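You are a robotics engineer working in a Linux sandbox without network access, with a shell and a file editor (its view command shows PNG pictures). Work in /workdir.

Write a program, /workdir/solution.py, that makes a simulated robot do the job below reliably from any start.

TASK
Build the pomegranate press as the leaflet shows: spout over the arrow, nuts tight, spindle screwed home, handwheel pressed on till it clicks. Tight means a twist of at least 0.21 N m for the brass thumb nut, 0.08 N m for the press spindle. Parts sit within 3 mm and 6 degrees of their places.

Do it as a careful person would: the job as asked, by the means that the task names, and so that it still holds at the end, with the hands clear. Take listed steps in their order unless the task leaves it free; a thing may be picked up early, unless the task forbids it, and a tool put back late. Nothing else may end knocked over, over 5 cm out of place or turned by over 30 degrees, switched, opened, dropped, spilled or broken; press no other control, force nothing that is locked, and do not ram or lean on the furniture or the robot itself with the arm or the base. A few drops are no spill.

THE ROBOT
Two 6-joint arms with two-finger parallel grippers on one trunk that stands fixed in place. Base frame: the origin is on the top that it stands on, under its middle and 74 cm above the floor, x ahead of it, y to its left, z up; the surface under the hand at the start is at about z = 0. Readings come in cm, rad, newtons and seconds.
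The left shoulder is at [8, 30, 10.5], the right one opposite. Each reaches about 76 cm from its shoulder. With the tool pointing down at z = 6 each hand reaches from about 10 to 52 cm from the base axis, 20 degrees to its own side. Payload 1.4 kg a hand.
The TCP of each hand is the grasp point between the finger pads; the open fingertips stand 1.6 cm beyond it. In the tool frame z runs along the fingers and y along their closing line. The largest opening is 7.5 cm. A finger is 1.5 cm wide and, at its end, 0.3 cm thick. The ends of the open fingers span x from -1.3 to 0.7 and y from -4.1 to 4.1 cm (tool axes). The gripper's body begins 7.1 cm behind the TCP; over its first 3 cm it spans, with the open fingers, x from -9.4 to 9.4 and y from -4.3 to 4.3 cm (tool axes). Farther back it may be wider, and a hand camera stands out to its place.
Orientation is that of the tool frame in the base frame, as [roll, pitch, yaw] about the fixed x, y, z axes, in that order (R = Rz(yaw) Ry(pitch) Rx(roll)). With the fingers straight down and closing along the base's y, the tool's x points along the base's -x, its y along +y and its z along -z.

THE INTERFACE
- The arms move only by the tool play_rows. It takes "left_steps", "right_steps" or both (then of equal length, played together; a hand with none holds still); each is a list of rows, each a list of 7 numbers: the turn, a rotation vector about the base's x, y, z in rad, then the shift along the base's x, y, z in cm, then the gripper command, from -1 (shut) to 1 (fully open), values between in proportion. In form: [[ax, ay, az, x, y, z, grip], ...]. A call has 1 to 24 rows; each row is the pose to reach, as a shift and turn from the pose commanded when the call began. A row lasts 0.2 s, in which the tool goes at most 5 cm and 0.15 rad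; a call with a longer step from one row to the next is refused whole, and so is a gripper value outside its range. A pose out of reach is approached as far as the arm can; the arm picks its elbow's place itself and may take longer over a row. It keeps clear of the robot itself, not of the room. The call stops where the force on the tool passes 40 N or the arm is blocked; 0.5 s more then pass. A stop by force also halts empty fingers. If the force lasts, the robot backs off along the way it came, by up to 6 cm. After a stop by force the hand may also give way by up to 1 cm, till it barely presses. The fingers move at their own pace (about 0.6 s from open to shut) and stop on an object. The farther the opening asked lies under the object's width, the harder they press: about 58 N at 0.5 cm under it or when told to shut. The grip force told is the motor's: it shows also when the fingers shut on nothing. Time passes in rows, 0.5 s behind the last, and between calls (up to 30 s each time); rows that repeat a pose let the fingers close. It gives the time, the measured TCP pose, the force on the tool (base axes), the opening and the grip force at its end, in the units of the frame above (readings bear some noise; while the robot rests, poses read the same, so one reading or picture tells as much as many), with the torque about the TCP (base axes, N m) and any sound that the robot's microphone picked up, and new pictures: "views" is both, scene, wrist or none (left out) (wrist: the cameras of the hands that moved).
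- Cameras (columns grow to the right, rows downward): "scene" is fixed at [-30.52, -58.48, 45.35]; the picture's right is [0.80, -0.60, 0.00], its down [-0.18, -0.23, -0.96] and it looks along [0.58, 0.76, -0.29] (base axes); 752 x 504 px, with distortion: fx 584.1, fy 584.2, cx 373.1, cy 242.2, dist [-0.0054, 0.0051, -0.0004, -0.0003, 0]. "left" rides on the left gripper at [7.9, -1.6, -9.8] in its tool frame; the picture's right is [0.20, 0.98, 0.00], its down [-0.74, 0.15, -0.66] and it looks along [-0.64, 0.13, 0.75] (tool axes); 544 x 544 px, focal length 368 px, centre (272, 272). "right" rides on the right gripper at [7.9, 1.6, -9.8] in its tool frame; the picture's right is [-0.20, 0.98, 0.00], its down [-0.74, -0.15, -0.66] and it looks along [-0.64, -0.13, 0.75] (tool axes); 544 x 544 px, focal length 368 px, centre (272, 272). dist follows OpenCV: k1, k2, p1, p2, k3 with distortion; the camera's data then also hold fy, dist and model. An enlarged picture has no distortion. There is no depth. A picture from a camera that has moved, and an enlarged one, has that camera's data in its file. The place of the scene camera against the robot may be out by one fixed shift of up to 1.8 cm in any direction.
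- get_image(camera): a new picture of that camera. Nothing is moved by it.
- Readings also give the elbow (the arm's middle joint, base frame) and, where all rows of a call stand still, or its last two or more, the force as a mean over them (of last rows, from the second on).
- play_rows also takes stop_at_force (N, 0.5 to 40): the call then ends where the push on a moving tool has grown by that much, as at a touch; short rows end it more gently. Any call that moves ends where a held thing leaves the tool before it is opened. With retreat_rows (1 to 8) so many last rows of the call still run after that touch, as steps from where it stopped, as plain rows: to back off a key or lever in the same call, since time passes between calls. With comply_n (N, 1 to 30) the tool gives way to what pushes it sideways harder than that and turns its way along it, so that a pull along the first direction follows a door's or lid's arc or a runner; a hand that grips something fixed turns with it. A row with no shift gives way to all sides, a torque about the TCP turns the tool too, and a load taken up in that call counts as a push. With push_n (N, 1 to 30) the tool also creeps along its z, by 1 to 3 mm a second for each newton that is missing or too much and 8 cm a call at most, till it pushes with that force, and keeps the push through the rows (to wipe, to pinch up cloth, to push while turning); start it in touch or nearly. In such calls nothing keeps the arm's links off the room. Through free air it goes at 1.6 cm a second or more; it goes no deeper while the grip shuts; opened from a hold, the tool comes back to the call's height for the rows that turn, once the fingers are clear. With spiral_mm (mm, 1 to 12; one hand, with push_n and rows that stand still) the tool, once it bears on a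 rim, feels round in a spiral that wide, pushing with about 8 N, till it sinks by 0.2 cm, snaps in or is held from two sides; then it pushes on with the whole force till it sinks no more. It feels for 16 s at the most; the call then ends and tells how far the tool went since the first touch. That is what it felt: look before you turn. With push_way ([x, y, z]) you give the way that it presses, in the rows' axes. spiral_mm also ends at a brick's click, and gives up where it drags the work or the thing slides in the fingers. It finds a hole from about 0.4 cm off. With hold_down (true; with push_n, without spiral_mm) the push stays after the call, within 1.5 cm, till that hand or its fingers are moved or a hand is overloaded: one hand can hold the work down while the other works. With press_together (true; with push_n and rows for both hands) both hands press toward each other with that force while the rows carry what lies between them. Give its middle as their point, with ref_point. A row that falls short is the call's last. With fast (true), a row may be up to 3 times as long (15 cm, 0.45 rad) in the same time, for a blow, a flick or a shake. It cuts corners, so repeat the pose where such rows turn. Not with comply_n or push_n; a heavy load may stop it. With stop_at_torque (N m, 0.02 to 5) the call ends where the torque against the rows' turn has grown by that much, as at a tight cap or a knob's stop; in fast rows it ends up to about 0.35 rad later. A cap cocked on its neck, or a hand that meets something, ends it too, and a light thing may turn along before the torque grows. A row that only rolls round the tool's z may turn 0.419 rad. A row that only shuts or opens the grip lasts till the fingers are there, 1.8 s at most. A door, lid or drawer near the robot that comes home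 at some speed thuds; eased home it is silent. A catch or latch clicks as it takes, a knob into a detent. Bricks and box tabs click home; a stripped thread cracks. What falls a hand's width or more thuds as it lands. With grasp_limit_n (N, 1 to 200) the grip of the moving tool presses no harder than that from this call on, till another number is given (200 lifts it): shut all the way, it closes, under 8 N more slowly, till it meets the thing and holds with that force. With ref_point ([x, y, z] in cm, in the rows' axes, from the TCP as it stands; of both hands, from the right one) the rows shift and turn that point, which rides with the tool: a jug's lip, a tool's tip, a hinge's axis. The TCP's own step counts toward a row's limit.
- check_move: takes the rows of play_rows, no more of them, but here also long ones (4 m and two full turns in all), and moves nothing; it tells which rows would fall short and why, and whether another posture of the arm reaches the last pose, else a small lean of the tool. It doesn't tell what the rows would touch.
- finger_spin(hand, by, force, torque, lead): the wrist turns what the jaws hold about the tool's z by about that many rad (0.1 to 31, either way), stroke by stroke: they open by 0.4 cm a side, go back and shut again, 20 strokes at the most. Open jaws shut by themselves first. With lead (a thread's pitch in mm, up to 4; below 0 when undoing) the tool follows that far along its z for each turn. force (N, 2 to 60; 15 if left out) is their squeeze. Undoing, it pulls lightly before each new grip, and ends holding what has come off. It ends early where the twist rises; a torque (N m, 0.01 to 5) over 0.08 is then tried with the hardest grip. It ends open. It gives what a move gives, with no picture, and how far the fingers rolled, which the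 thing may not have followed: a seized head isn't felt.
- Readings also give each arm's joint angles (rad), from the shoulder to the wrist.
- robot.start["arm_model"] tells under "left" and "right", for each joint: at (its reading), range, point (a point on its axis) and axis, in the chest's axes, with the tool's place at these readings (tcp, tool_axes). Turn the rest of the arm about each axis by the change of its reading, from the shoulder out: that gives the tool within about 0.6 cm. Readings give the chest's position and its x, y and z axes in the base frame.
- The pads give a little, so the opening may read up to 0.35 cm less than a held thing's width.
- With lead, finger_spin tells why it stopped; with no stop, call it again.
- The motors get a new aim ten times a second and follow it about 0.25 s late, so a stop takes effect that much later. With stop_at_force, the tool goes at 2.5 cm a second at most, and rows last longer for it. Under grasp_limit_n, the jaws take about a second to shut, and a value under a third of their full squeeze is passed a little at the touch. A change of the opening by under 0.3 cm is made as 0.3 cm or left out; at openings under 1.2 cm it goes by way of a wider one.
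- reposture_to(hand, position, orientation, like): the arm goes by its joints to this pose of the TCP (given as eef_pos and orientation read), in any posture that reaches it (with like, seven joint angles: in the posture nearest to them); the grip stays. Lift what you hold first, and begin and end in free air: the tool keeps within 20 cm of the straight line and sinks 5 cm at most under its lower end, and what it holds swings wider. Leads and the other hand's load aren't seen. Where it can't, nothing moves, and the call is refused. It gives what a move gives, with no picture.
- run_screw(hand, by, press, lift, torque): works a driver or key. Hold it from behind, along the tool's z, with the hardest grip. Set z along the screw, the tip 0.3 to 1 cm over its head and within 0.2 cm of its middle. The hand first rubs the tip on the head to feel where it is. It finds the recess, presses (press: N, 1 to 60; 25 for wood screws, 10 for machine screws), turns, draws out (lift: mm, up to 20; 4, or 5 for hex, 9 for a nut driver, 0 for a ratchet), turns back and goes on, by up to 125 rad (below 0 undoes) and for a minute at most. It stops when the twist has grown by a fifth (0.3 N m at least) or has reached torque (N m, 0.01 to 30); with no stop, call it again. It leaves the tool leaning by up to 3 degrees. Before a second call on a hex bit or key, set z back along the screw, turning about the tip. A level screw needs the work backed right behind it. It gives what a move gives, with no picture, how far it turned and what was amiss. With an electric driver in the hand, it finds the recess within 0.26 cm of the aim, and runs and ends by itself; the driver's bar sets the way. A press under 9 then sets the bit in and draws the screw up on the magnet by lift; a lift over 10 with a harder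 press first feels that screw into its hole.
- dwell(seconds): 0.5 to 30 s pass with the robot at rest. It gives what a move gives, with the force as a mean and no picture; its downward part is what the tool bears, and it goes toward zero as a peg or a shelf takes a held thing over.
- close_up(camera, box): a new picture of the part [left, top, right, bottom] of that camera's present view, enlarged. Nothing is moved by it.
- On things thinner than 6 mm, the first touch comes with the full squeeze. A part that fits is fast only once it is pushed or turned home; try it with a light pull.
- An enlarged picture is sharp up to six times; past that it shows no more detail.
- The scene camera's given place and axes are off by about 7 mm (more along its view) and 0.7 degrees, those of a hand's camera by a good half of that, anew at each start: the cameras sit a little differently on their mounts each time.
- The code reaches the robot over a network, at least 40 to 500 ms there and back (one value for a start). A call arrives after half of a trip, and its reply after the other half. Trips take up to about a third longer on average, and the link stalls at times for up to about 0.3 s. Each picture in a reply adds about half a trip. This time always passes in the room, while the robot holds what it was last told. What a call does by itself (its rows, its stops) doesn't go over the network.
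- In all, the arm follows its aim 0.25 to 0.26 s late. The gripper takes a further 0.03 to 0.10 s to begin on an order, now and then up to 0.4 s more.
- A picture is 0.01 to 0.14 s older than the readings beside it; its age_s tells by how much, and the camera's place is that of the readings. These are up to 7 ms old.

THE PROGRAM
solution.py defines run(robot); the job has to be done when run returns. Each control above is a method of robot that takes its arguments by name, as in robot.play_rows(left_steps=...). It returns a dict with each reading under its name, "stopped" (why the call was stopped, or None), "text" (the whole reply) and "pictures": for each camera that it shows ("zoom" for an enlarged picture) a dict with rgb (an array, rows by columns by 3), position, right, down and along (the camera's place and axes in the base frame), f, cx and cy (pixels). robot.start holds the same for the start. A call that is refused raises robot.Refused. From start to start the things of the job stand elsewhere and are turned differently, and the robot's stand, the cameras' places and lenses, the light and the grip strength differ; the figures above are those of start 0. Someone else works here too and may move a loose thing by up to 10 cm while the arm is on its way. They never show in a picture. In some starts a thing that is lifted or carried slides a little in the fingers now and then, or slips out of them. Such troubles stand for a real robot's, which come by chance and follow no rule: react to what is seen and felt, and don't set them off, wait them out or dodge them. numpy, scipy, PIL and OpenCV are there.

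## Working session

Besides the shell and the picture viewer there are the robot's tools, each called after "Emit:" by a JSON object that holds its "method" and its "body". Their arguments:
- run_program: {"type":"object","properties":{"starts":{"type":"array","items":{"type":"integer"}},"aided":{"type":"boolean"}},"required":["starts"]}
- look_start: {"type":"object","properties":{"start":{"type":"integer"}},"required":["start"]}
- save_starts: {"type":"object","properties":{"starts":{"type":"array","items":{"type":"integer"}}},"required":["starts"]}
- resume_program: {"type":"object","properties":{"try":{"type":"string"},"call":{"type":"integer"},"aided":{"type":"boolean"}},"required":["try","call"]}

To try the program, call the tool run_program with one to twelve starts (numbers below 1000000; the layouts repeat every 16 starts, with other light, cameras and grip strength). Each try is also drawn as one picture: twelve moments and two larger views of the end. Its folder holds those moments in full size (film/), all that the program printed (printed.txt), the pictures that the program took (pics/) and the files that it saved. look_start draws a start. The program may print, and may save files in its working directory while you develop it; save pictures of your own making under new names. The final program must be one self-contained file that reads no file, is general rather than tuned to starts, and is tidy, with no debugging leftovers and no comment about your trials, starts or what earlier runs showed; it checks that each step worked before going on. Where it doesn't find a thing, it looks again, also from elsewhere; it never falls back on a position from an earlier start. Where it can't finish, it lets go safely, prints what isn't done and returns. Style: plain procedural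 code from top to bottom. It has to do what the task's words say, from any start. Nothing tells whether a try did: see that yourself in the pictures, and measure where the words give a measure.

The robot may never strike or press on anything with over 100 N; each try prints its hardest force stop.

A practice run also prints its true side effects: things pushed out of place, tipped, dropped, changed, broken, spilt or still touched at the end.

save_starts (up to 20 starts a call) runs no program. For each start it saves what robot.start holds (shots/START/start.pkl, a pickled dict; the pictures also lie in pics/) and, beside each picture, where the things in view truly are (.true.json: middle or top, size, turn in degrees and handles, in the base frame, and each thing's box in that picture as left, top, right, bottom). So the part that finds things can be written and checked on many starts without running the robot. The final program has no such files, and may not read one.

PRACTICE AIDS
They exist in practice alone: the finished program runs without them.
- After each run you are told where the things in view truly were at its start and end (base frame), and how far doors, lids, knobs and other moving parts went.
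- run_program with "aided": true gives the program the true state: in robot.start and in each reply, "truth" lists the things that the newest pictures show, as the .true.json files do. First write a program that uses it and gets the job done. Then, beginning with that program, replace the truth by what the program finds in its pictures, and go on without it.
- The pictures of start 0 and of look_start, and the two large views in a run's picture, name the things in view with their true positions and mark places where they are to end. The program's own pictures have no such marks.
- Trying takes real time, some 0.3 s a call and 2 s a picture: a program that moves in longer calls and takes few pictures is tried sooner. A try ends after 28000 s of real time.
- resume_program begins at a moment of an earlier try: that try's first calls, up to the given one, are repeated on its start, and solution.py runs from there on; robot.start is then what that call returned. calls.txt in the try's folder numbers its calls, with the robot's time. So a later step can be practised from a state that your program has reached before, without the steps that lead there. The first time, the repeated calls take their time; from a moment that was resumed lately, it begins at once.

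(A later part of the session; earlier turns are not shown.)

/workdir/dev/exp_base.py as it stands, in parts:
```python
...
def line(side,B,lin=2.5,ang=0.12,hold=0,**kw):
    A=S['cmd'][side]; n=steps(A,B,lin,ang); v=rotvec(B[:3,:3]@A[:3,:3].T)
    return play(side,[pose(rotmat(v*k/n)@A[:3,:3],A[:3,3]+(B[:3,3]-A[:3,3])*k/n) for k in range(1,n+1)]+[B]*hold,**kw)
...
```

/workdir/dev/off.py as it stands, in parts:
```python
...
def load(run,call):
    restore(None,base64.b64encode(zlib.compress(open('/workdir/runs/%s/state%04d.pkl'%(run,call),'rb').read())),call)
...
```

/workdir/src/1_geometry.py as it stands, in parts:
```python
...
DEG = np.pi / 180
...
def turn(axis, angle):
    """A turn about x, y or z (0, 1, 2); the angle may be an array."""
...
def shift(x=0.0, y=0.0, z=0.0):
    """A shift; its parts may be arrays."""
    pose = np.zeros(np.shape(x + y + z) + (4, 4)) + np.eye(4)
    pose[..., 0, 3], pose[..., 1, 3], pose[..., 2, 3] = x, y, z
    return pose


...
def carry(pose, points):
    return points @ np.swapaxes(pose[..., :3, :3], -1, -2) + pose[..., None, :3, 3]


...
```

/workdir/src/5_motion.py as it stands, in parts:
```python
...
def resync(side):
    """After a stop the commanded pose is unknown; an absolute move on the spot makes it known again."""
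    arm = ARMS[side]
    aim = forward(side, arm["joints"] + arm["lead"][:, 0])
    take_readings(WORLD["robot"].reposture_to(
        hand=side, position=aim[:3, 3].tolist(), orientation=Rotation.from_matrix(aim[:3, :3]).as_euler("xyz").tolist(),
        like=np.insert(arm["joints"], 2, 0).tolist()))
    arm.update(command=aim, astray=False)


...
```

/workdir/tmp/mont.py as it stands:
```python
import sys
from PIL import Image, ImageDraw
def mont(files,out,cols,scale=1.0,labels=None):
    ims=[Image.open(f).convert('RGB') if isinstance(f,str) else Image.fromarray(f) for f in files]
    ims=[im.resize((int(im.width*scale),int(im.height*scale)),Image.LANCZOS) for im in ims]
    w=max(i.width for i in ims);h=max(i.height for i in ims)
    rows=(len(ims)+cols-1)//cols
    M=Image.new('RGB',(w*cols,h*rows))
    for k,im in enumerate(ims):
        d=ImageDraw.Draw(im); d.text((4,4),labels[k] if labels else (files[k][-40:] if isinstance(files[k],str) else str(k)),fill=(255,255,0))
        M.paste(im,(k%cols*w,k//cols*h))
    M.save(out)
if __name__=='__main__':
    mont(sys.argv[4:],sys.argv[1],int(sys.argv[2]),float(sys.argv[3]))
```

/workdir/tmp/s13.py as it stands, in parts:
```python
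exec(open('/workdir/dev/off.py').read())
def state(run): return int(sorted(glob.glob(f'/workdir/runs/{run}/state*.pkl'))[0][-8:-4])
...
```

```bash
cd /workdir && ls runs | tail -20 && for s in 55; do echo == $s; grep -nE "TROUBLE|plan spindle|THINGS" runs/024_start$s/notes.txt | cut -c1-400; done; grep -vE "settle" runs/024_start55/notes.txt | awk -F: '$1>1000' | cut -c1-220 | tail -60
```

```text
021_start24
021_start25
021_start26
021_start27
021_start28
021_start29
022_start32
023_start32
024_start48
024_start49
024_start50
024_start51
024_start52
024_start53
024_start54
024_start55
024_start57
024_start58
024_start59
024_start61
== 55
81:49: THINGS base 29.0 27.7 10.0 a-91; leaflet 61.0 28.1 13.7 a-90; housing 40.9 -24.0 4.8 a-91; rack 24.7 4.9 1.0 a87; bar 43.4 29.0 0.8 a81; pan 13.3 51.1 1.1 a60; floor 40.5 49.7 0.8 a-1; hoop 37.6 7.7 1.1 a0; block 43.4 -9.1 1.3 a-6; plunger 38.3 62.1 4.2 a0; wheel 54.5 56.5 1.1 a0; nut 50.5 -11.9 2.3 a0; nut 16.3 -5.5 0.6 a0; spindle 63.5 0.4 1.1 a-148 L pics 22
129:91: TROUBLE the arm was stopped on its way T[45.4, 50.1, 0.9] y91.0 t0 
131:95: TROUBLE the floor has slipped out of the fingers T[45.4, 50.1, 0.9] y91.0 t0 
722:604: TROUBLE the arm was stopped on its way T[23.0, -1.6, 3.0] y-168.0 t86 
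724:607: TROUBLE the nut has slipped out of the fingers T[23.0, -1.6, 3.0] y-168.0 t86 
774:654: TROUBLE the nut is not where it was T[1.2, 46.8, 1.3] y-62.0 t90 
1086:1025: plan spindle 1 10.60 4.62 grasp [0.   1.4  0.   1.34 0.   3.58] [ 9.01 -5.95  0.56]
1088:1029: TROUBLE the spindle is not where it was  
1098:1040: plan spindle 0 9.02 3.87 grasp [0.   1.4  0.   1.08 0.   3.61] [43.36 46.98  0.56]
1114:1056: TROUBLE the fingers have not got the spindle  
1117:1059: plan spindle 0 9.07 3.92 grasp [0.   1.4  0.   1.08 0.   3.61] [43.35 47.01  0.56]
1133:1074: TROUBLE the fingers have not got the spindle  
1136:1077: plan spindle 0 9.60 4.23 grasp [0.   1.4  0.   1.34 0.   3.58] [43.35 47.01  0.56]
1152:1092: TROUBLE the fingers have not got the spindle  
1001: STOP play_rows stopped in row 3 (left hand): the torque grew by the amount asked; the commanded pose is now the measured one
1001: SAYS stopped in row 3 (left hand) the torque grew by the amount asked; the commanded pose is now the measured one
1001: stroke 2005.00 18.10 room 70.00 -60.00 turned 1.50 stopped in row 3 (left hand): the torque grew by the amount asked; the commanded pose is now the measured one T[30.0, 37.2, 18.9] y158.0 t0 F[-2.8, 3.1, -0.3] M[-0
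1005: fits base:0.95/141/1.1 bar:0.83/118/0.6 pan:0.87/82/0.4 floor:0.74/40/0.3 hoop:0.89/116/0.6 plung:0.94/26/0.4 stave:0.95/29/0.2 stave:0.92/13/0.1 stave:1.00/29/0.3 stave:1.00/12/0.1 nut:1.00/43/0.2 washe:1.00/32/0.
1008: STOP play_rows stopped in row 21 (left hand): the torque grew by the amount asked; the commanded pose is now the measured one
1008: SAYS stopped in row 21 (left hand) the torque grew by the amount asked; the commanded pose is now the measured one
1008: stroke 2019.20 18.08 room 70.00 -60.00 turned 40.37 stopped in row 21 (left hand): the torque grew by the amount asked; the commanded pose is now the measured one T[30.0, 37.2, 18.9] y158.0 t0 F[-1.7, 1.0, 0.2] M[0
1012: fits base:0.96/144/0.6 bar:0.84/120/0.7 pan:0.87/84/0.3 floor:0.73/42/0.1 hoop:0.89/117/0.5 plung:0.94/30/0.3 stave:0.96/29/0.3 stave:0.97/13/0.1 stave:1.00/28/0.1 stave:0.97/12/0.1 nut:0.98/45/0.2 washe:0.92/30/0.
1014: STOP play_rows stopped in row 3 (left hand): the torque grew by the amount asked; the commanded pose is now the measured one
1014: SAYS stopped in row 3 (left hand) the torque grew by the amount asked; the commanded pose is now the measured one
1014: stroke 2027.50 18.10 room 70.00 -60.00 turned -0.14 stopped in row 3 (left hand): the torque grew by the amount asked; the commanded pose is now the measured one T[30.0, 37.2, 18.9] y158.0 t0 F[-1.7, 0.3, 0.1] M[0.
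1018: fits base:0.98/142/0.9 bar:0.84/121/0.6 pan:0.88/81/0.4 floor:0.73/42/0.3 hoop:0.90/116/0.6 plung:0.96/30/0.3 stave:0.95/29/0.3 stave:0.85/13/0.1 stave:1.00/28/0.2 stave:0.97/12/0.2 nut:0.95/49/0.2 washe:0.97/32/0.
1020: STOP play_rows stopped in row 3 (left hand): the torque grew by the amount asked; the commanded pose is now the measured one
1020: SAYS stopped in row 3 (left hand) the torque grew by the amount asked; the commanded pose is now the measured one
1020: stroke 2034.90 18.11 room 70.00 -60.00 turned -0.05 stopped in row 3 (left hand): the torque grew by the amount asked; the commanded pose is now the measured one T[30.0, 37.2, 18.9] y158.0 t0 F[-2.0, 0.3, 0.0] M[0.
1023: fits base:0.98/127/2.5 bar:0.86/120/1.6 pan:0.91/81/1.2 floor:0.72/42/0.6 hoop:0.89/117/0.6 plung:0.95/29/0.4 stave:0.92/29/0.3 stave:0.92/13/0.3 stave:1.00/28/0.5 stave:0.94/12/0.2 nut:1.00/42/0.9 washe:0.94/32/0.
1025: fits base:0.99/90/0.7 bar:0.91/149/0.8 pan:0.96/52/0.4 floor:0.77/42/0.4 hoop:0.87/111/0.8 plung:0.98/28/0.6 stave:0.92/29/0.1 stave:1.00/14/0.2 stave:1.00/27/0.4 stave:0.97/10/0.4 wheel:0.92/53/1.8 nut:0.99/81/1.4
1025: RESULT nut [-0.41 -0.3  -0.  ] [ 0.02 -0.03  0.  ] T[30.0, 37.2, 18.9] y158.0 t0 
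1025: DUMP state1025.pkl nut
1025: plan spindle 1 10.60 4.62 grasp [0.   1.4  0.   1.34 0.   3.58] [ 9.01 -5.95  0.56]
1029: fits !spind:0.38/85/1.1
1029: TROUBLE the spindle is not where it was  
1029: DUMP state1029.pkl trouble
1032: fits block:1.00/15/1.0 !spind:0.30/81/3.7
1034: fits block:0.96/25/1.2 !spind:0.29/80/3.6
1036: fits block:1.00/33/1.2
1038: fits block:0.99/55/0.7
1038: detect spindle 0.51 [59.59  0.59  4.86]
1040: fits block:1.00/17/0.6
1040: detect spindle 0.63 [52.9   5.73  4.86]
1040: fits block:1.00/17/0.6 spind:0.87/26/1.0
1040: plan spindle 0 9.02 3.87 grasp [0.   1.4  0.   1.08 0.   3.61] [43.36 46.98  0.56]
1044: fits block:0.80/18/0.2 spind:0.65/83/4.7
1046: fits block:0.84/17/0.5 spind:0.48/100/2.4
1052: fits !spind:0.42/118/2.8
1054: before grip [ 0.   -0.    0.   -0.04 -0.01 -0.07]
1056: TROUBLE the fingers have not got the spindle  
1056: DUMP state1056.pkl trouble
1059: fits block:0.82/115/1.2 spind:0.59/79/2.6
1059: plan spindle 0 9.07 3.92 grasp [0.   1.4  0.   1.08 0.   3.61] [43.35 47.01  0.56]
1062: fits block:0.75/29/2.1 spind:0.56/85/1.6
1064: fits block:0.80/16/1.4 spind:0.48/100/2.8
1071: fits spind:0.49/118/3.3
1072: before grip [ 0.   -0.    0.    0.07 -0.04  0.09]
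1074: TROUBLE the fingers have not got the spindle  
1074: DUMP state1074.pkl trouble
1077: fits block:0.78/101/1.2 spind:0.53/65/1.5
1077: plan spindle 0 9.60 4.23 grasp [0.   1.4  0.   1.34 0.   3.58] [43.35 47.01  0.56]
1080: fits block:0.90/13/0.1 spind:0.49/112/1.9
1083: fits spind:0.52/95/2.6
1090: fits spind:0.52/117/2.1
1090: before grip [-0.    0.   -0.    0.01  0.05  0.03]
1092: TROUBLE the fingers have not got the spindle  
1092: DUMP state1092.pkl trouble
1093: DUMP state1093.pkl end
```

```bash
cd /workdir && ls runs/024_start55 | grep -v -E "^v|^state" ; cat runs/024_start55/printed.txt | cut -c1-300; grep -nE "spind" runs/024_start55/notes.txt | head -12 | cut -c1-260; python - <<'E'
import pickle
d=pickle.load(open('/workdir/runs/024_start55/log.pkl','rb'))
last=None
for i,e in enumerate([dict(r=d['start'])]+d['log']):
    for t in e['r'].get('truth') or []:
        if 'spindle' in t['name']:
            s=(t['centre'],t.get('yaw'),t.get('tilt'))
            if s!=last: print(i,s); last=s
E
ls runs/024_start55/v00* | head -30; python tmp/mont.py tmp/m.jpg 3 0.6 runs/024_start55/v1029.jpg runs/024_start55/v1032.jpg runs/024_start55/v1034.jpg runs/024_start55/v1040.jpg runs/024_start55/v1044.jpg runs/024_start55/v1052.jpg
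```

```text
calls.txt
film
film.png
log.pkl
notes.txt
pics
printed.txt
solution.py
Stopped, as the fingers have not got the spindle. Not done: 1 x spindle, 1 x wheel.
troubles ['91: the arm was stopped on its way', '95: the floor has slipped out of the fingers', '604: the arm was stopped on its way', '607: the nut has slipped out of the fingers', '654: the nut is not where it was', '1029: the spindle is not where it was  ', '1056: the fingers have not got the spi
calls 1093 cpu 331
76:47: detect spindle 0.65 [66.43  4.89  0.56]
77:47: fits bar:1.00/77/2.6 !full :0.52/38/2.7 full :0.97/60/4.1 hoop:0.53/98/2.4 spind:0.71/52/2.4
79:49: detect spindle 0.60 [64.94 -2.89  0.56]
80:49: fits spind:0.65/54/1.9
81:49: THINGS base 29.0 27.7 10.0 a-91; leaflet 61.0 28.1 13.7 a-90; housing 40.9 -24.0 4.8 a-91; rack 24.7 4.9 1.0 a87; bar 43.4 29.0 0.8 a81; pan 13.3 51.1 1.1 a60; floor 40.5 49.7 0.8 a-1; hoop 37.6 7.7 1.1 a0; block 43.4 -9.1 1.3 a-6; plunger 38.3 62.1 4.2
187:148: fits base:0.85/122/1.2 bar:0.99/29/0.8 !rack:0.69/12/4.1 block:0.94/52/4.0 pan:0.93/90/0.7 floor:0.97/101/1.7 hoop:0.78/66/2.0 stave:0.95/38/1.4 stave:0.88/58/1.9 stave:0.89/43/2.5 !stave:0.40/60/3.0 !spind:0.11/30/1.5 nut:0.99/28/2.3 washe:0.90/51/1.
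190:150: fits base:0.84/117/1.2 bar:0.91/22/0.4 rack:0.81/15/3.8 block:0.87/46/0.6 pan:0.90/80/1.5 floor:0.92/83/1.1 hoop:0.82/39/1.5 stave:0.92/35/0.9 stave:0.92/55/1.2 stave:0.94/78/1.9 !stave:0.43/92/6.4 !spind:0.07/17/0.4 nut:0.99/34/1.5 washe:0.95/60/0.8 
198:157: fits base:0.76/84/0.6 rack:0.83/23/1.8 block:0.94/37/1.0 pan:0.93/71/1.0 floor:0.88/72/0.6 hoop:0.83/16/1.2 stave:0.94/18/1.0 stave:0.96/57/1.4 stave:0.98/103/2.0 !stave:0.76/105/8.2 !spind:0.01/10/0.0 nut:0.98/21/0.7 washe:1.00/11/0.9 stave:0.93/40/0
202:161: fits base:0.86/125/2.1 bar:0.91/33/1.2 rack:0.88/14/0.8 block:0.91/47/0.7 pan:0.87/85/1.7 floor:0.93/83/0.9 hoop:0.96/34/0.7 stave:0.93/36/0.3 stave:0.94/55/0.4 stave:0.97/77/0.6 !stave:0.97/87/6.5 !spind:0.14/37/2.1 nut:0.99/39/1.0 washe:0.98/61/0.6 
221:177: fits base:0.90/71/1.4 bar:0.98/43/1.2 rack:1.00/15/3.2 block:0.91/57/1.1 hoop:0.76/71/1.5 stave:0.87/23/0.7 stave:0.85/66/1.7 stave:0.94/53/2.2 stave:0.87/64/2.0 !stave:0.80/47/6.0 !spind:0.27/27/0.5 nut:1.00/77/0.7 washe:0.98/59/1.5 washe:0.97/60/0.5
224:179: fits base:0.65/46/3.4 !bar:0.26/35/0.5 rack:0.99/14/4.1 block:0.87/23/0.3 hoop:0.87/53/1.4 stave:0.88/20/0.6 stave:0.85/62/1.5 stave:0.95/78/1.1 stave:0.87/84/1.8 !stave:0.94/73/6.3 !spind:0.28/29/0.8 nut:0.88/77/1.1 washe:1.00/48/0.5 stave:1.00/41/1.
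231:184: fits base:1.00/17/0.5 bar:1.00/11/0.1 rack:1.00/15/1.2 hoop:0.83/35/1.5 stave:0.80/13/1.5 stave:0.76/47/1.3 stave:0.95/128/0.9 stave:0.95/130/1.7 stave:0.96/77/5.1 !spind:0.29/21/1.1 nut:0.72/29/0.5 stave:0.97/30/1.3
runs/024_start55/v0009.jpg
runs/024_start55/v0012.jpg
runs/024_start55/v0014.jpg
runs/024_start55/v0016.jpg
runs/024_start55/v0018.jpg
runs/024_start55/v0020.jpg
runs/024_start55/v0022.jpg
runs/024_start55/v0025.jpg
runs/024_start55/v0027.jpg
runs/024_start55/v0029.jpg
runs/024_start55/v0031.jpg
runs/024_start55/v0033.jpg
runs/024_start55/v0035.jpg
runs/024_start55/v0037.jpg
runs/024_start55/v0039.jpg
runs/024_start55/v0041.jpg
runs/024_start55/v0043.jpg
runs/024_start55/v0045.jpg
runs/024_start55/v0047.jpg
runs/024_start55/v0049.jpg
runs/024_start55/v0053.jpg
runs/024_start55/v0055.jpg
runs/024_start55/v0058.jpg
runs/024_start55/v0061.jpg
runs/024_start55/v0065.jpg
runs/024_start55/v0066.jpg
runs/024_start55/v0071.jpg
runs/024_start55/v0077.jpg
runs/024_start55/v0081.jpg
runs/024_start55/v0083.jpg
```

View /workdir/tmp/m.jpg

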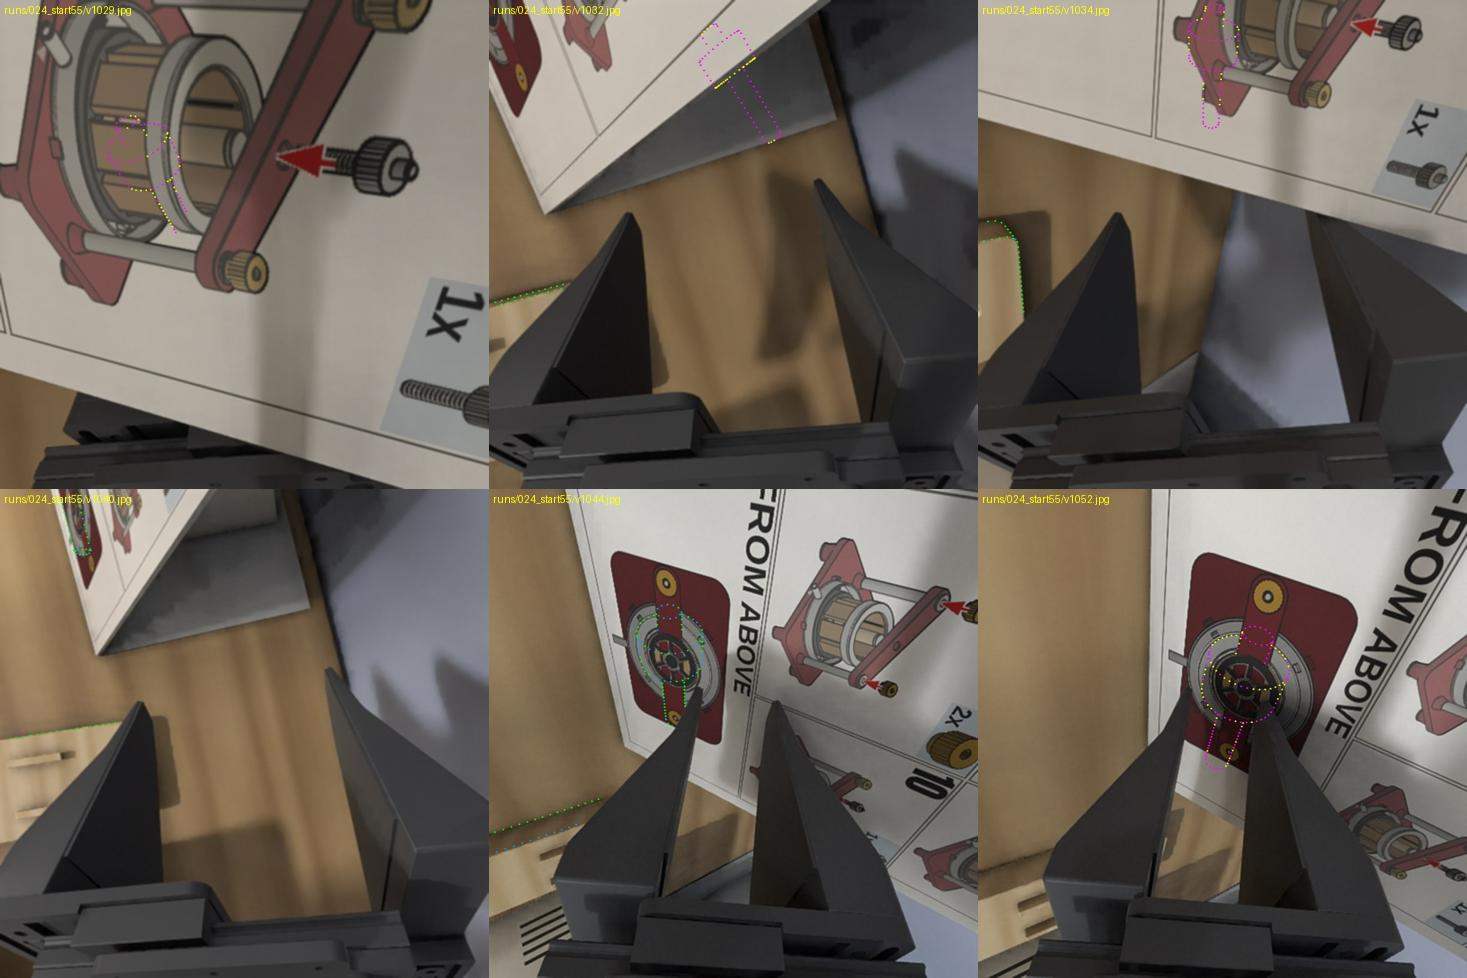

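```bash
cd /workdir && grep -vE "settle" runs/024_start55/notes.txt | awk -F: '$1<50' | cut -c1-200 | grep -E "leaf|detect" | head -50; python tmp/mont.py tmp/m.jpg 3 0.6 runs/024_start55/v0012.jpg runs/024_start55/v0014.jpg runs/024_start55/v0025.jpg runs/024_start55/v0045.jpg runs/024_start55/v0047.jpg runs/024_start55/v0049.jpg; ls shots | head -40
```

```text
9: detect base 0.95 [30.5  28.93  0.  ]
14: fits base:0.86/19/1.7 leafl:0.91/30/0.8 housi:0.99/50/1.8
14: detect full rack 0.64 [25.59  4.95  0.  ]
14: fits base:0.86/19/1.7 leafl:0.91/30/0.8 housi:0.99/50/1.8 full :0.77/182/2.9
14: detect hoop 0.73 [38.32  7.97  0.  ]
14: fits base:0.86/19/1.7 leafl:0.91/30/0.8 housi:0.99/50/1.8 full :0.77/182/2.9 hoop:0.76/97/0.9
14: detect full block 0.91 [43.39 -9.28  0.  ]
14: fits base:0.86/19/1.7 leafl:0.91/30/0.8 housi:0.99/50/1.8 full :0.77/182/2.9 hoop:0.76/97/0.9 full :0.93/123/0.6
14: detect nut 0.92 [ 50.52 -11.87   1.75]
14: fits base:0.86/19/1.7 leafl:0.91/30/0.8 housi:0.99/50/1.8 full :0.77/182/2.9 hoop:0.76/97/0.9 full :0.93/123/0.6 nut:0.94/75/1.0
16: detect full rack 0.82 [25.7  5.3  0. ]
18: fits leafl:1.00/18/0.5 housi:1.00/29/1.6 full :0.89/389/2.1 full :0.93/152/1.5 nut:0.97/35/1.9
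18: detect hoop 0.76 [38.14  7.79  0.  ]
18: fits leafl:1.00/18/0.5 housi:1.00/29/1.6 full :0.89/389/2.1 full :0.93/152/1.5 nut:0.97/35/1.9 hoop:0.78/104/1.1
20: detect full block 0.98 [44.14 -9.53  0.  ]
22: detect nut 0.87 [ 50.66 -12.26   1.75]
25: fits base:0.93/57/2.7 !leafl:0.47/27/2.1
25: detect bar 0.65 [42.79 29.5   0.  ]
25: fits base:0.93/57/2.7 !leafl:0.47/27/2.1 bar:0.90/44/3.2
25: detect floor 0.98 [40.61 49.63  0.42]
25: fits base:0.93/57/2.7 !leafl:0.47/27/2.1 bar:0.90/44/3.2 floor:0.99/157/0.4
25: detect plunger 0.79 [38.45 60.47  0.  ]
25: fits base:0.93/57/2.7 !leafl:0.47/27/2.1 bar:0.90/44/3.2 floor:0.99/157/0.4 plung:0.88/75/4.3
25: detect wheel 0.93 [54.69 56.5   0.  ]
25: fits base:0.93/57/2.7 !leafl:0.47/27/2.1 bar:0.90/44/3.2 floor:0.99/157/0.4 plung:0.88/75/4.3 wheel:0.97/58/1.4
27: fits base:0.96/190/2.2 leafl:0.57/68/1.6 !full :0.55/17/1.9 floor:0.96/118/1.8 !hoop:0.42/45/1.1 wheel:0.96/26/2.7
27: detect bar 0.89 [43.69 28.87  0.  ]
27: fits base:0.96/190/2.2 leafl:0.57/68/1.6 !full :0.55/17/1.9 floor:0.96/118/1.8 !hoop:0.42/45/1.1 wheel:0.96/26/2.7 bar:0.91/145/2.0
29: detect floor 0.97 [40.66 49.5   0.19]
33: fits base:0.99/40/0.8 !leafl:0.59/28/4.2 bar:0.95/46/0.7 floor:0.98/177/1.2 wheel:0.98/58/1.4
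33: detect plunger 0.93 [38.55 62.08  0.  ]
33: fits base:0.99/40/0.8 !leafl:0.59/28/4.2 bar:0.95/46/0.7 floor:0.98/177/1.2 wheel:0.98/58/1.4 plung:0.97/89/2.1
35: fits !leafl:0.25/33/3.5 bar:1.00/12/0.8 floor:0.97/172/2.0 plung:0.92/110/3.2
35: detect wheel 0.96 [54.59 56.36  0.  ]
35: fits !leafl:0.25/33/3.5 bar:1.00/12/0.8 floor:0.97/172/2.0 plung:0.92/110/3.2 wheel:0.99/74/0.5
37: detect pan 0.93 [12.5  51.55  0.33]
39: detect pan 0.97 [12.57 51.56  0.21]
41: detect nut 0.91 [15.58 -5.47  0.  ]
43: detect nut 0.97 [16.48 -5.5   0.  ]
47: detect spindle 0.65 [66.43  4.89  0.56]
49: detect spindle 0.60 [64.94 -2.89  0.56]
49: THINGS base 29.0 27.7 10.0 a-91; leaflet 61.0 28.1 13.7 a-90; housing 40.9 -24.0 4.8 a-91; rack 24.7 4.9 1.0 a87; bar 43.4 29.0 0.8 a81; pan 13.3 51.1 1.1 a60; floor 40.5 49.7 0.8 a-1; hoop 37.6 7
0
1
10
11
12
13
14
15
2
3
4
5
6
7
8
9
```

View /workdir/tmp/m.jpg

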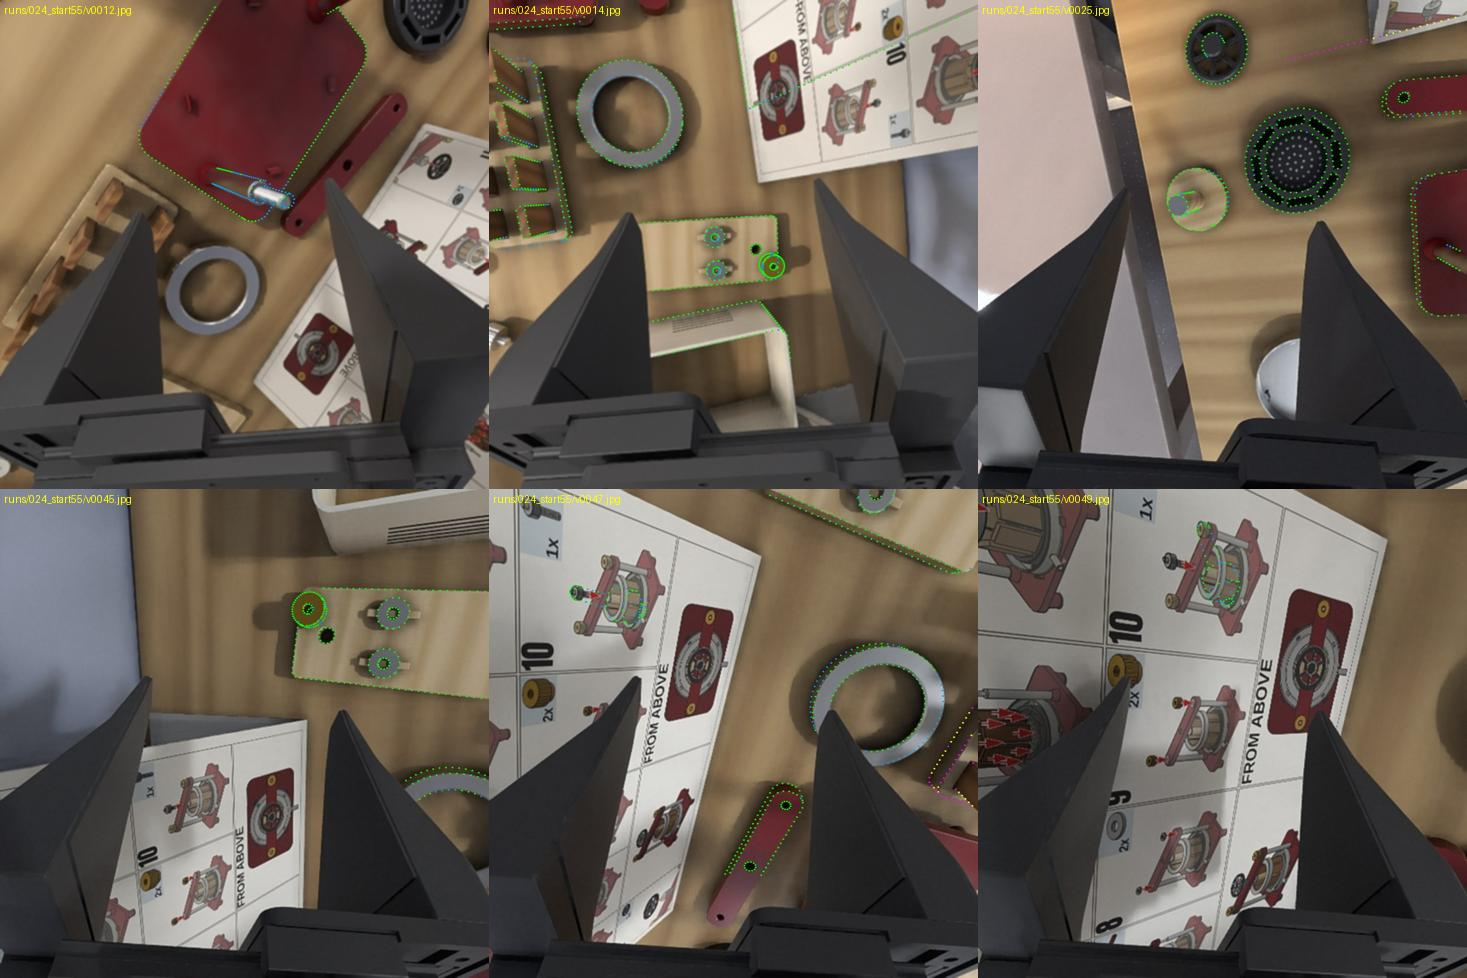

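View /workdir/runs/024_start55/film.png

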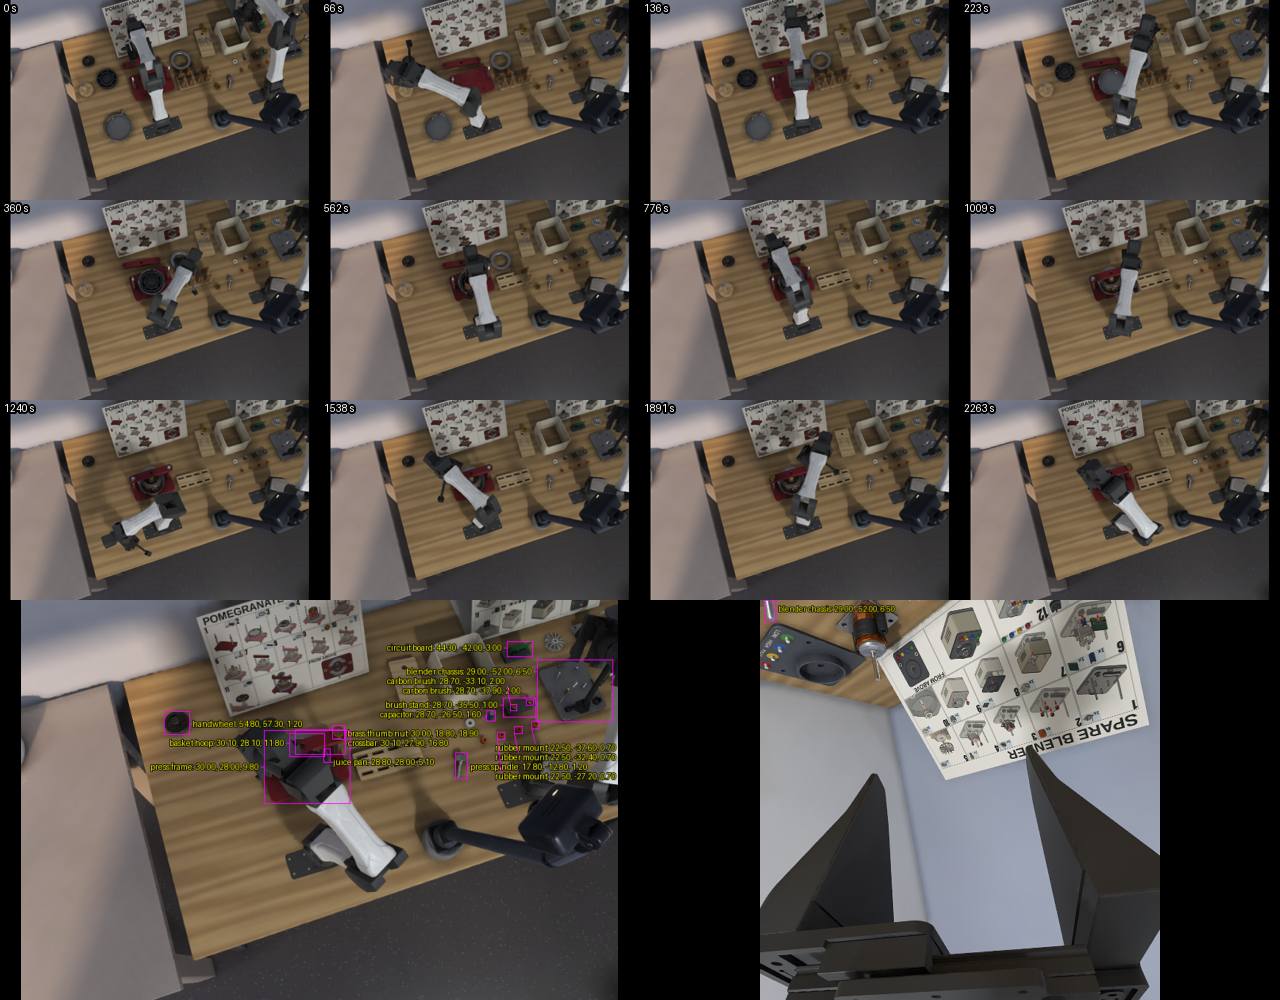

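```bash
cd /workdir && python - <<'E'
import json,glob
for s in range(16):
    names={}
    for f in glob.glob(f'shots/{s}/pics/*.true.json'):
        d=json.load(open(f)); d=d if isinstance(d,list) else d.get('things',d)
        for t in d: names[t['name']]=t
    print(s,[(k,v.get('centre'),v.get('yaw')) for k,v in names.items() if any(w in k for w in('leaflet','frame','housing','spindle','handw'))])
E
for d in runs/02[0-4]_start*; do echo $d $(grep -m1 THINGS $d/notes.txt | cut -c1-110); done
```

```text
0 []
1 []
2 []
3 []
4 []
5 []
6 []
7 []
8 [('press spindle', [52.3, 19.4, 1.2], 48.0)]
9 []
10 []
11 []
12 []
13 []
14 []
15 []
runs/020_start32
runs/021_start17 49: THINGS LOST base 55.2 34.0 9.9 a151 pics 20
runs/021_start19 71: THINGS base 29.2 28.2 9.9 a-89; rack 16.8 4.9 1.0 a71; bar 46.0 28.9 0.8 a86; pan 26.5 52.5 1.0 a-109; flo
runs/021_start20 55: THINGS LOST base 30.6 27.4 9.9 a90 pics 23
runs/021_start21 77: THINGS base 31.7 27.7 9.9 a-90; rack 19.1 5.0 1.0 a99; bar 43.8 26.5 0.8 a96; pan 29.1 48.5 0.9 a-91; floo
runs/021_start22 45: THINGS base 30.5 27.7 9.9 a-90; rack 18.6 4.7 1.0 a98; bar 43.7 27.8 0.8 a100; pan 20.5 50.4 0.9 a-84; flo
runs/021_start23 56: THINGS LOST base 24.8 29.5 9.9 a58 pics 23
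runs/021_start24 90: THINGS base 27.6 52.7 9.9 a-91; rack 20.0 23.6 1.0 a96; bar 42.6 53.4 0.8 a93; pan 6.9 63.9 1.2 a157; floo
runs/021_start25 46: THINGS base 29.8 7.7 9.9 a-90; rack 21.3 -17.5 1.0 a91; bar 44.1 8.7 0.7 a80; pan 22.9 32.9 0.9 a-96; floo
runs/021_start26 51: THINGS base 30.5 7.1 9.9 a-91; rack 24.2 -16.4 1.0 a90; bar 44.5 7.6 0.8 a103; pan 25.0 28.8 1.1 a-5; floo
runs/021_start27 152: THINGS base 29.2 27.0 9.9 a-91; rack 23.1 0.5 1.0 a99; bar 44.3 27.6 0.8 a100; pan 16.4 47.7 0.9 a-89; fl
runs/021_start28 131: THINGS base 30.9 28.5 9.9 a-90; rack 25.3 4.0 1.0 a90; bar 44.4 27.7 0.8 a100; pan 19.4 54.4 1.0 a55; flo
runs/021_start29 50: THINGS base 28.4 28.4 9.9 a-89; rack 13.8 16.4 1.0 a86; bar 40.1 28.9 0.8 a94; pan 11.6 51.7 1.1 a-131; fl
runs/022_start32
runs/023_start32
runs/024_start48 51: THINGS base 29.7 28.5 9.9 a-89; leaflet 62.0 30.6 13.9 a-90; housing 43.4 -22.7 4.8 a-89; rack 24.3 4.1 1.
runs/024_start49 77: THINGS base 29.2 27.9 9.9 a-90; leaflet 61.0 27.8 14.0 a-90; housing 41.5 -23.6 4.6 a-90; rack 16.4 1.9 1.
runs/024_start50 48: THINGS base 30.3 7.5 9.9 a-91; leaflet 62.9 3.4 13.8 a-92; housing 41.8 -44.3 4.7 a-91; rack 18.8 -19.5 1.
runs/024_start51 55: THINGS base 29.2 28.3 10.0 a-89; leaflet 61.1 28.7 14.0 a-89; housing 42.3 -23.0 4.7 a-89; rack 16.8 5.0 1
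runs/024_start52 45: THINGS base 31.0 27.0 10.0 a-92; leaflet 63.4 25.3 14.1 a-90; housing 42.0 -24.9 4.7 a-92; rack 20.5 0.7 1
runs/024_start53 100: THINGS base 31.7 27.6 9.9 a-91; leaflet 63.6 27.1 13.9 a-91; housing 43.4 -23.9 5.0 a-91; rack 19.7 0.6 1
runs/024_start54 49: THINGS base 30.5 27.7 9.9 a-91; leaflet 62.4 27.4 13.9 a-90; housing 42.4 -23.9 4.7 a-91; rack 18.4 4.7 1.
runs/024_start55 49: THINGS base 29.0 27.7 10.0 a-91; leaflet 61.0 28.1 13.7 a-90; housing 40.9 -24.0 4.8 a-91; rack 24.7 4.9 1
runs/024_start57 47: THINGS base 29.7 7.6 9.8 a-91; leaflet 61.9 5.9 13.9 a-91; housing 42.0 -44.1 4.6 a-90; rack 21.1 -17.5 1.
runs/024_start58 72: THINGS base 30.5 7.2 9.8 a-91; leaflet 63.3 5.5 13.8 a-91; housing 41.9 -44.4 4.9 a-91; rack 24.2 -16.3 1.
runs/024_start59 55: THINGS base 29.2 27.5 10.0 a-90; leaflet 62.0 29.1 13.9 a-90; housing 41.6 -23.8 5.0 a-90; rack 23.7 0.9 1
runs/024_start61 46: THINGS base 28.4 28.1 9.9 a-90; leaflet 61.1 30.2 14.0 a-90; housing 41.5 -23.3 4.7 a-90; rack 13.9 16.4 1
```

```bash
cd /workdir && cat > tmp/lf.py <<'E'
exec(open('/workdir/dev/off.py').read())
rows=[]
for s in range(16):
    d=pickle.load(open(f'shots/{s}/start.pkl','rb')); p=d['pictures']['scene']
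    bx,by={2:(30,8),9:(30,8),10:(30,8),8:(27,53)}.get(s,(30,28))
    P=shift(bx,by,0)@turn(2,-np.pi/2)@shift(y=22.6)@turn(0,61.5*DEG)
    xs,ys=np.meshgrid(np.arange(-45,45,0.25),np.arange(36,-4,-0.25))
    W=carry(P,np.stack([xs,ys,0*xs],-1).reshape(-1,3))-p['position']
    u=W@p['right']/(W@p['along'])*p['f']+p['cx']; v=W@p['down']/(W@p['along'])*p['f']+p['cy']
    im=cv2.remap(p['rgb'],u.reshape(xs.shape).astype(np.float32),v.reshape(xs.shape).astype(np.float32),cv2.INTER_LINEAR)[...,::-1].copy()
    for x in(-21.2,21.2): cv2.line(im,(int((x+45)*4),0),(int((x+45)*4),160),(0,255,0),1)
    cv2.putText(im,str(s),(2,14),0,0.6,(0,255,255),1); rows.append(im)
cv2.imwrite('tmp/m.jpg',np.vstack([np.hstack(rows[i:i+4]) for i in range(0,16,4)]))
E
python tmp/lf.py
```

```text
(no output)
```

View /workdir/tmp/m.jpg

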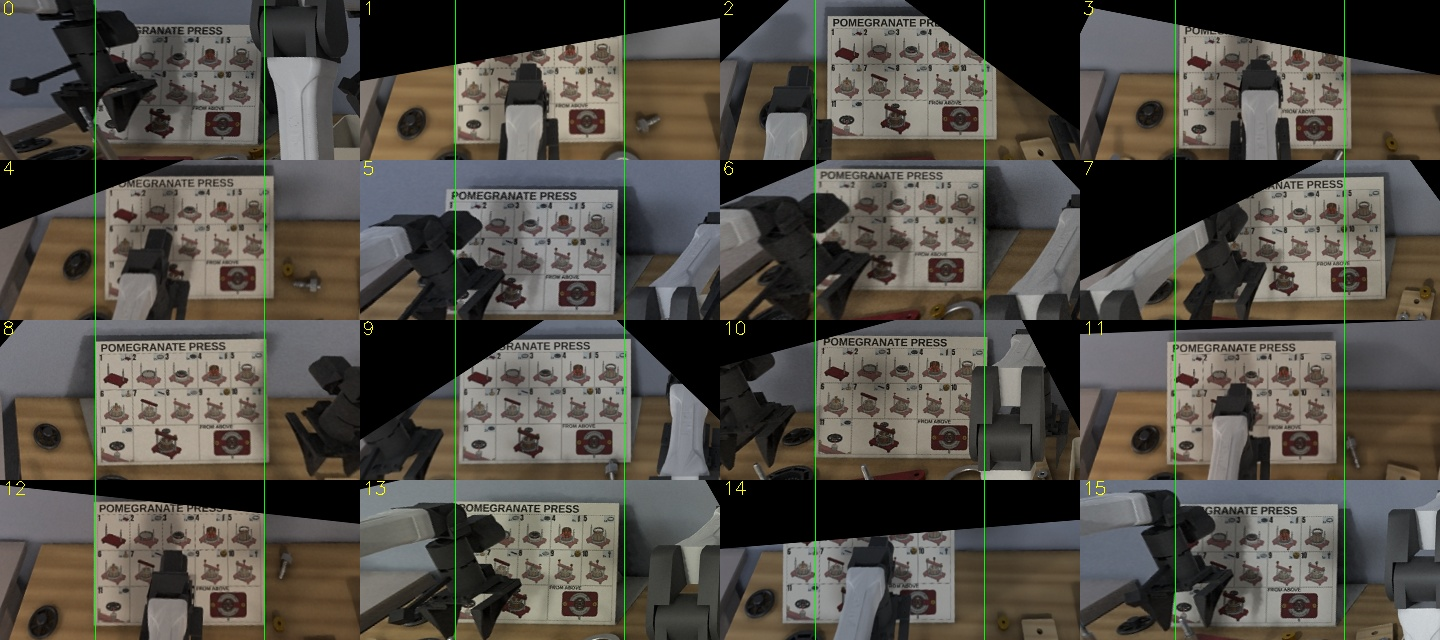

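```bash
cd /workdir && for s in 57 58 61; do echo == $s; grep -E "TROUBLE|THINGS" runs/024_start$s/notes.txt | cut -c1-420; cat runs/024_start$s/printed.txt | cut -c1-250 | head -8; done; n=$(grep -m1 -n "plan washer" runs/024_start57/notes.txt | cut -d: -f1); tail -n +$n runs/024_start57/notes.txt | grep -vE "settle|SAYS" | cut -c1-200 | sed 's/fits.*\(!\?washe[^ ]*\).*/fits \1/' | head -90
```

```text
== 57
47: THINGS base 29.7 7.6 9.8 a-91; leaflet 61.9 5.9 13.9 a-91; housing 42.0 -44.1 4.6 a-90; rack 21.1 -17.5 1.0 a90; bar 43.9 8.5 0.7 a79; pan 23.0 32.9 0.9 a-96; floor 42.5 28.9 0.6 a32; hoop 37.7 -13.1 1.1 a0; block 41.0 -25.6 1.4 a-4; plunger 37.5 42.8 4.2 a0; wheel 58.0 42.1 1.1 a0; nut 42.9 -5.7 0.6 a0; nut 39.9 4.2 1.3 a-91 L; spindle 48.1 -11.4 1.2 a105 L pics 21
655: TROUBLE the washer does not sit in its place T[30.0, 20.5, 0.2] y-48.0 t180 
655: TROUBLE the hand cannot get at the washer T[30.0, 20.5, 0.2] y-48.0 t180 
655: TROUBLE the hand cannot get at the washer T[30.0, 20.5, 0.2] y-48.0 t180 
655: TROUBLE the hand cannot get at the washer T[30.0, 20.5, 0.2] y-48.0 t180 
Stopped, as the hand cannot get at the washer. Not done: 2 x washer, 2 x nut, 1 x spindle, 1 x wheel.
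troubles ['655: the washer does not sit in its place', '655: the hand cannot get at the washer', '655: the hand cannot get at the washer', '655: the hand cannot get at the washer']
calls 657 cpu 127
== 58
72: THINGS base 30.5 7.2 9.8 a-91; leaflet 63.3 5.5 13.8 a-91; housing 41.9 -44.4 4.9 a-91; rack 24.2 -16.3 1.0 a90; bar 44.5 7.7 0.8 a103; pan 25.1 28.9 1.1 a-5; floor 44.0 27.2 0.7 a32; hoop 43.9 -13.4 1.1 a0; block 44.2 -28.7 1.3 a17; plunger 43.1 45.1 4.2 a0; wheel 61.9 35.8 1.1 a0; nut 15.5 -23.6 0.7 a0; nut 12.9 -14.9 0.7 a0; spindle 25.3 -31.7 1.3 a8 L pics 32
548: TROUBLE the arm was stopped on its way T[44.8, 10.5, 0.8] y-66.0 t0 
552: TROUBLE the bar has slipped out of the fingers T[44.8, 10.5, 0.8] y-66.0 t0 
701: TROUBLE a straight move is out of reach T[29.4, 17.5, 22.2] y-52.0 t2 
701: TROUBLE a straight move is out of reach T[29.4, 17.5, 22.2] y-52.0 t2 
701: TROUBLE a straight move is out of reach T[29.4, 17.5, 22.2] y-52.0 t2 
701: TROUBLE a straight move is out of reach T[29.4, 17.5, 22.2] y-52.0 t2 
Stopped, as a straight move is out of reach. Not done: 2 x nut, 1 x spindle, 1 x wheel.
The right hand is not clear yet: a straight move is out of reach
The right hand is not clear yet: a straight move is out of reach
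The right hand is not clear yet: a straight move is out of reach
troubles ['548: the arm was stopped on its way', '552: the bar has slipped out of the fingers', '701: a straight move is out of reach', '701: a straight move is out of reach', '701: a straight move is out of reach', '701: a straight move is out of re
calls 701 cpu 207
== 61
46: THINGS base 28.4 28.1 9.9 a-90; leaflet 61.1 30.2 14.0 a-90; housing 41.5 -23.3 4.7 a-90; rack 13.9 16.4 1.0 a85; bar 40.1 28.5 0.7 a94; pan 11.6 51.7 1.3 a-131; floor 39.7 48.4 0.7 a33; hoop 41.6 8.3 1.1 a0; block 33.5 -7.4 1.4 a-6; plunger 41.5 63.0 4.2 a0; wheel 53.8 60.2 1.1 a0; nut 41.6 -4.2 2.5 a0; nut 44.3 18.0 1.3 a-0 L; spindle 50.6 -6.6 0.9 a31 L pics 21
309: TROUBLE the arm was stopped on its way T[13.4, 23.3, 4.3] y-96.0 t0 
316: TROUBLE the arm was stopped on its way T[13.4, 23.3, 4.3] y-96.0 t0 
323: TROUBLE the arm was stopped on its way T[13.4, 23.3, 4.3] y-96.0 t0 
330: TROUBLE the arm was stopped on its way T[13.4, 23.3, 4.3] y-96.0 t0 
Stopped, as the arm was stopped on its way. Not done: 2 x stave, 1 x hoop, 1 x plunger, 1 x bar, 2 x washer, 2 x nut, 1 x spindle, 1 x wheel.
troubles ['309: the arm was stopped on its way', '316: the arm was stopped on its way', '323: the arm was stopped on its way', '330: the arm was stopped on its way']
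calls 333 cpu 102
596: plan washer 1 3.38 0.96 grasp [ 0.   -0.7   0.   -0.83  0.    1.19] False
600: fits washe:0.94/64/1.3
602: fits washe:0.94/60/1.0
605: fits washe:0.87/59/1.0
605: before grip [-0.   -0.    0.    0.05 -0.03  0.04]
608: fits washe:0.93/43/2.6
608: in hand [ 0.   -0.01 -0.   -0.11  0.01 -0.02] 2.11
611: fits washe:0.87/43/0.5
613: fits washe:0.86/43/0.5
613: line up [ 0.26 -0.08  0.  ] [-0.04  0.1  -0.05] T[30.0, 17.4, 21.2] y-6.0 t1
618: fits washe:0.86/43/1.5
618: line up [-0.28  0.74  0.  ] [-0.34  0.09  0.03] T[29.9, 17.2, 19.9] y-6.0 t2
623: fits washe:0.80/43/1.2
623: line up [-0.12  0.57  0.  ] [-0.08  0.15 -0.15] T[29.9, 17.5, 19.7] y-6.0 t2
628: fits washe:0.84/43/0.9
628: line up [-0.12  0.37  0.  ] [-0.05  0.13 -0.05] T[30.0, 17.5, 19.8] y-6.0 t2
629: sink 0.10 [ 0.25 -1.81  0.  ] [0.14 0.14 0.85] T[30.1, 17.6, 19.8] y-6.0 t1 F[1.7, 5.5, 5.8] M[-0.12, -0.01, -0.08] w2.11
631: spiral [  0.71 -10.45   0.  ] [0.08 0.34 1.31] T[30.0, 17.5, 19.8] y-7.0 t6 F[-0.7, -3.2, -1.8] M[0.01, -0.04, 0.06] w2.11
637: fits washe:0.74/41/1.6
637: line up [ 0.24  3.17 -0.  ] [-0.04 -0.1  -0.13] T[30.2, 17.4, 19.7] y-7.0 t4
642: fits washe:0.83/43/0.7
642: line up [-0.01  0.18 -0.  ] [-0.04 -0.17  0.14] T[30.3, 17.4, 20.0] y-7.0 t1
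647: fits washe:0.82/43/0.7
647: line up [-0.22 -0.26  0.  ] [ 0.05  0.   -0.08] T[30.2, 17.5, 19.7] y-7.0 t1
648: sink 0.10 [-0.03 -1.89  0.  ] [0.28 0.07 0.95] T[30.3, 17.8, 19.8] y-7.0 t1 F[2.7, 4.8, 4.5] M[-0.1, 0.01, 0.03] w2.11
649: STOP play_rows stopped in row 2 (right hand): it sank and bears again, or is held from two sides; the commanded pose is now the measured one
650: spiral [-0.19 -8.29 -0.  ] [ 1.41 -0.    0.15] T[30.8, 18.7, 18.5] y-8.0 t0 F[0.1, -0.6, -1.4] M[0.02, 0.0, -0.04] w2.11
651: sink 0.30 [-0.04 -2.58 -0.  ] [1.16 0.   0.14] T[30.5, 18.6, 18.5] y-7.0 t5 F[-3.8, -5.7, -5.1] M[0.1, -0.1, -0.03] w2.11
652: sink 0 [ 0.06 -2.86  0.  ] [1.16 0.03 0.74] T[30.5, 18.6, 19.2] y-7.0 t5 F[-1.6, -2.5, -4.1] M[0.07, -0.17, -0.01] w2.11
655: fits washe:0.76/20/3.4
655: RESULT washer [-1.63 -2.49 -0.  ] [-0.09  0.42 -0.15] T[30.0, 20.5, 0.2] y-48.0 t180 
655: TROUBLE the washer does not sit in its place T[30.0, 20.5, 0.2] y-48.0 t180 
655: DUMP state0655.pkl trouble
655: TROUBLE the hand cannot get at the washer T[30.0, 20.5, 0.2] y-48.0 t180 
655: DUMP state0655.pkl trouble
655: TROUBLE the hand cannot get at the washer T[30.0, 20.5, 0.2] y-48.0 t180 
655: DUMP state0655.pkl trouble
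655: TROUBLE the hand cannot get at the washer T[30.0, 20.5, 0.2] y-48.0 t180 
655: DUMP state0655.pkl trouble
657: DUMP state0657.pkl end
```

```bash
cd /workdir && grep -E "^(611|613|618|623|628|637|642|647): fits" runs/024_start57/notes.txt | cut -c1-330; python tmp/mont.py tmp/m.jpg 2 0.9 runs/024_start57/v0613.jpg runs/024_start57/v0628.jpg runs/024_start57/v0647.jpg runs/024_start57/v0655.jpg
```

```text
611: fits base:0.92/39/3.2 bar:0.91/140/2.9 wheel:0.82/59/0.9 washe:0.87/43/0.5
613: fits base:0.91/42/1.4 bar:0.94/139/1.5 wheel:0.83/59/0.9 washe:0.86/43/0.5
618: fits base:1.00/45/2.4 bar:0.92/156/0.7 wheel:0.96/25/0.7 washe:0.86/43/1.5
623: fits base:0.95/44/3.7 bar:0.94/155/1.8 wheel:1.00/16/1.6 washe:0.80/43/1.2
628: fits base:0.96/52/2.2 bar:0.94/154/1.4 wheel:1.00/16/0.9 washe:0.84/43/0.9
637: fits base:0.94/53/1.2 bar:0.92/153/1.1 wheel:1.00/16/0.4 washe:0.74/41/1.6
642: fits base:0.95/57/2.2 bar:0.94/188/2.7 washe:0.83/43/0.7
647: fits base:0.95/54/1.2 bar:0.95/188/2.7 washe:0.82/43/0.7
```

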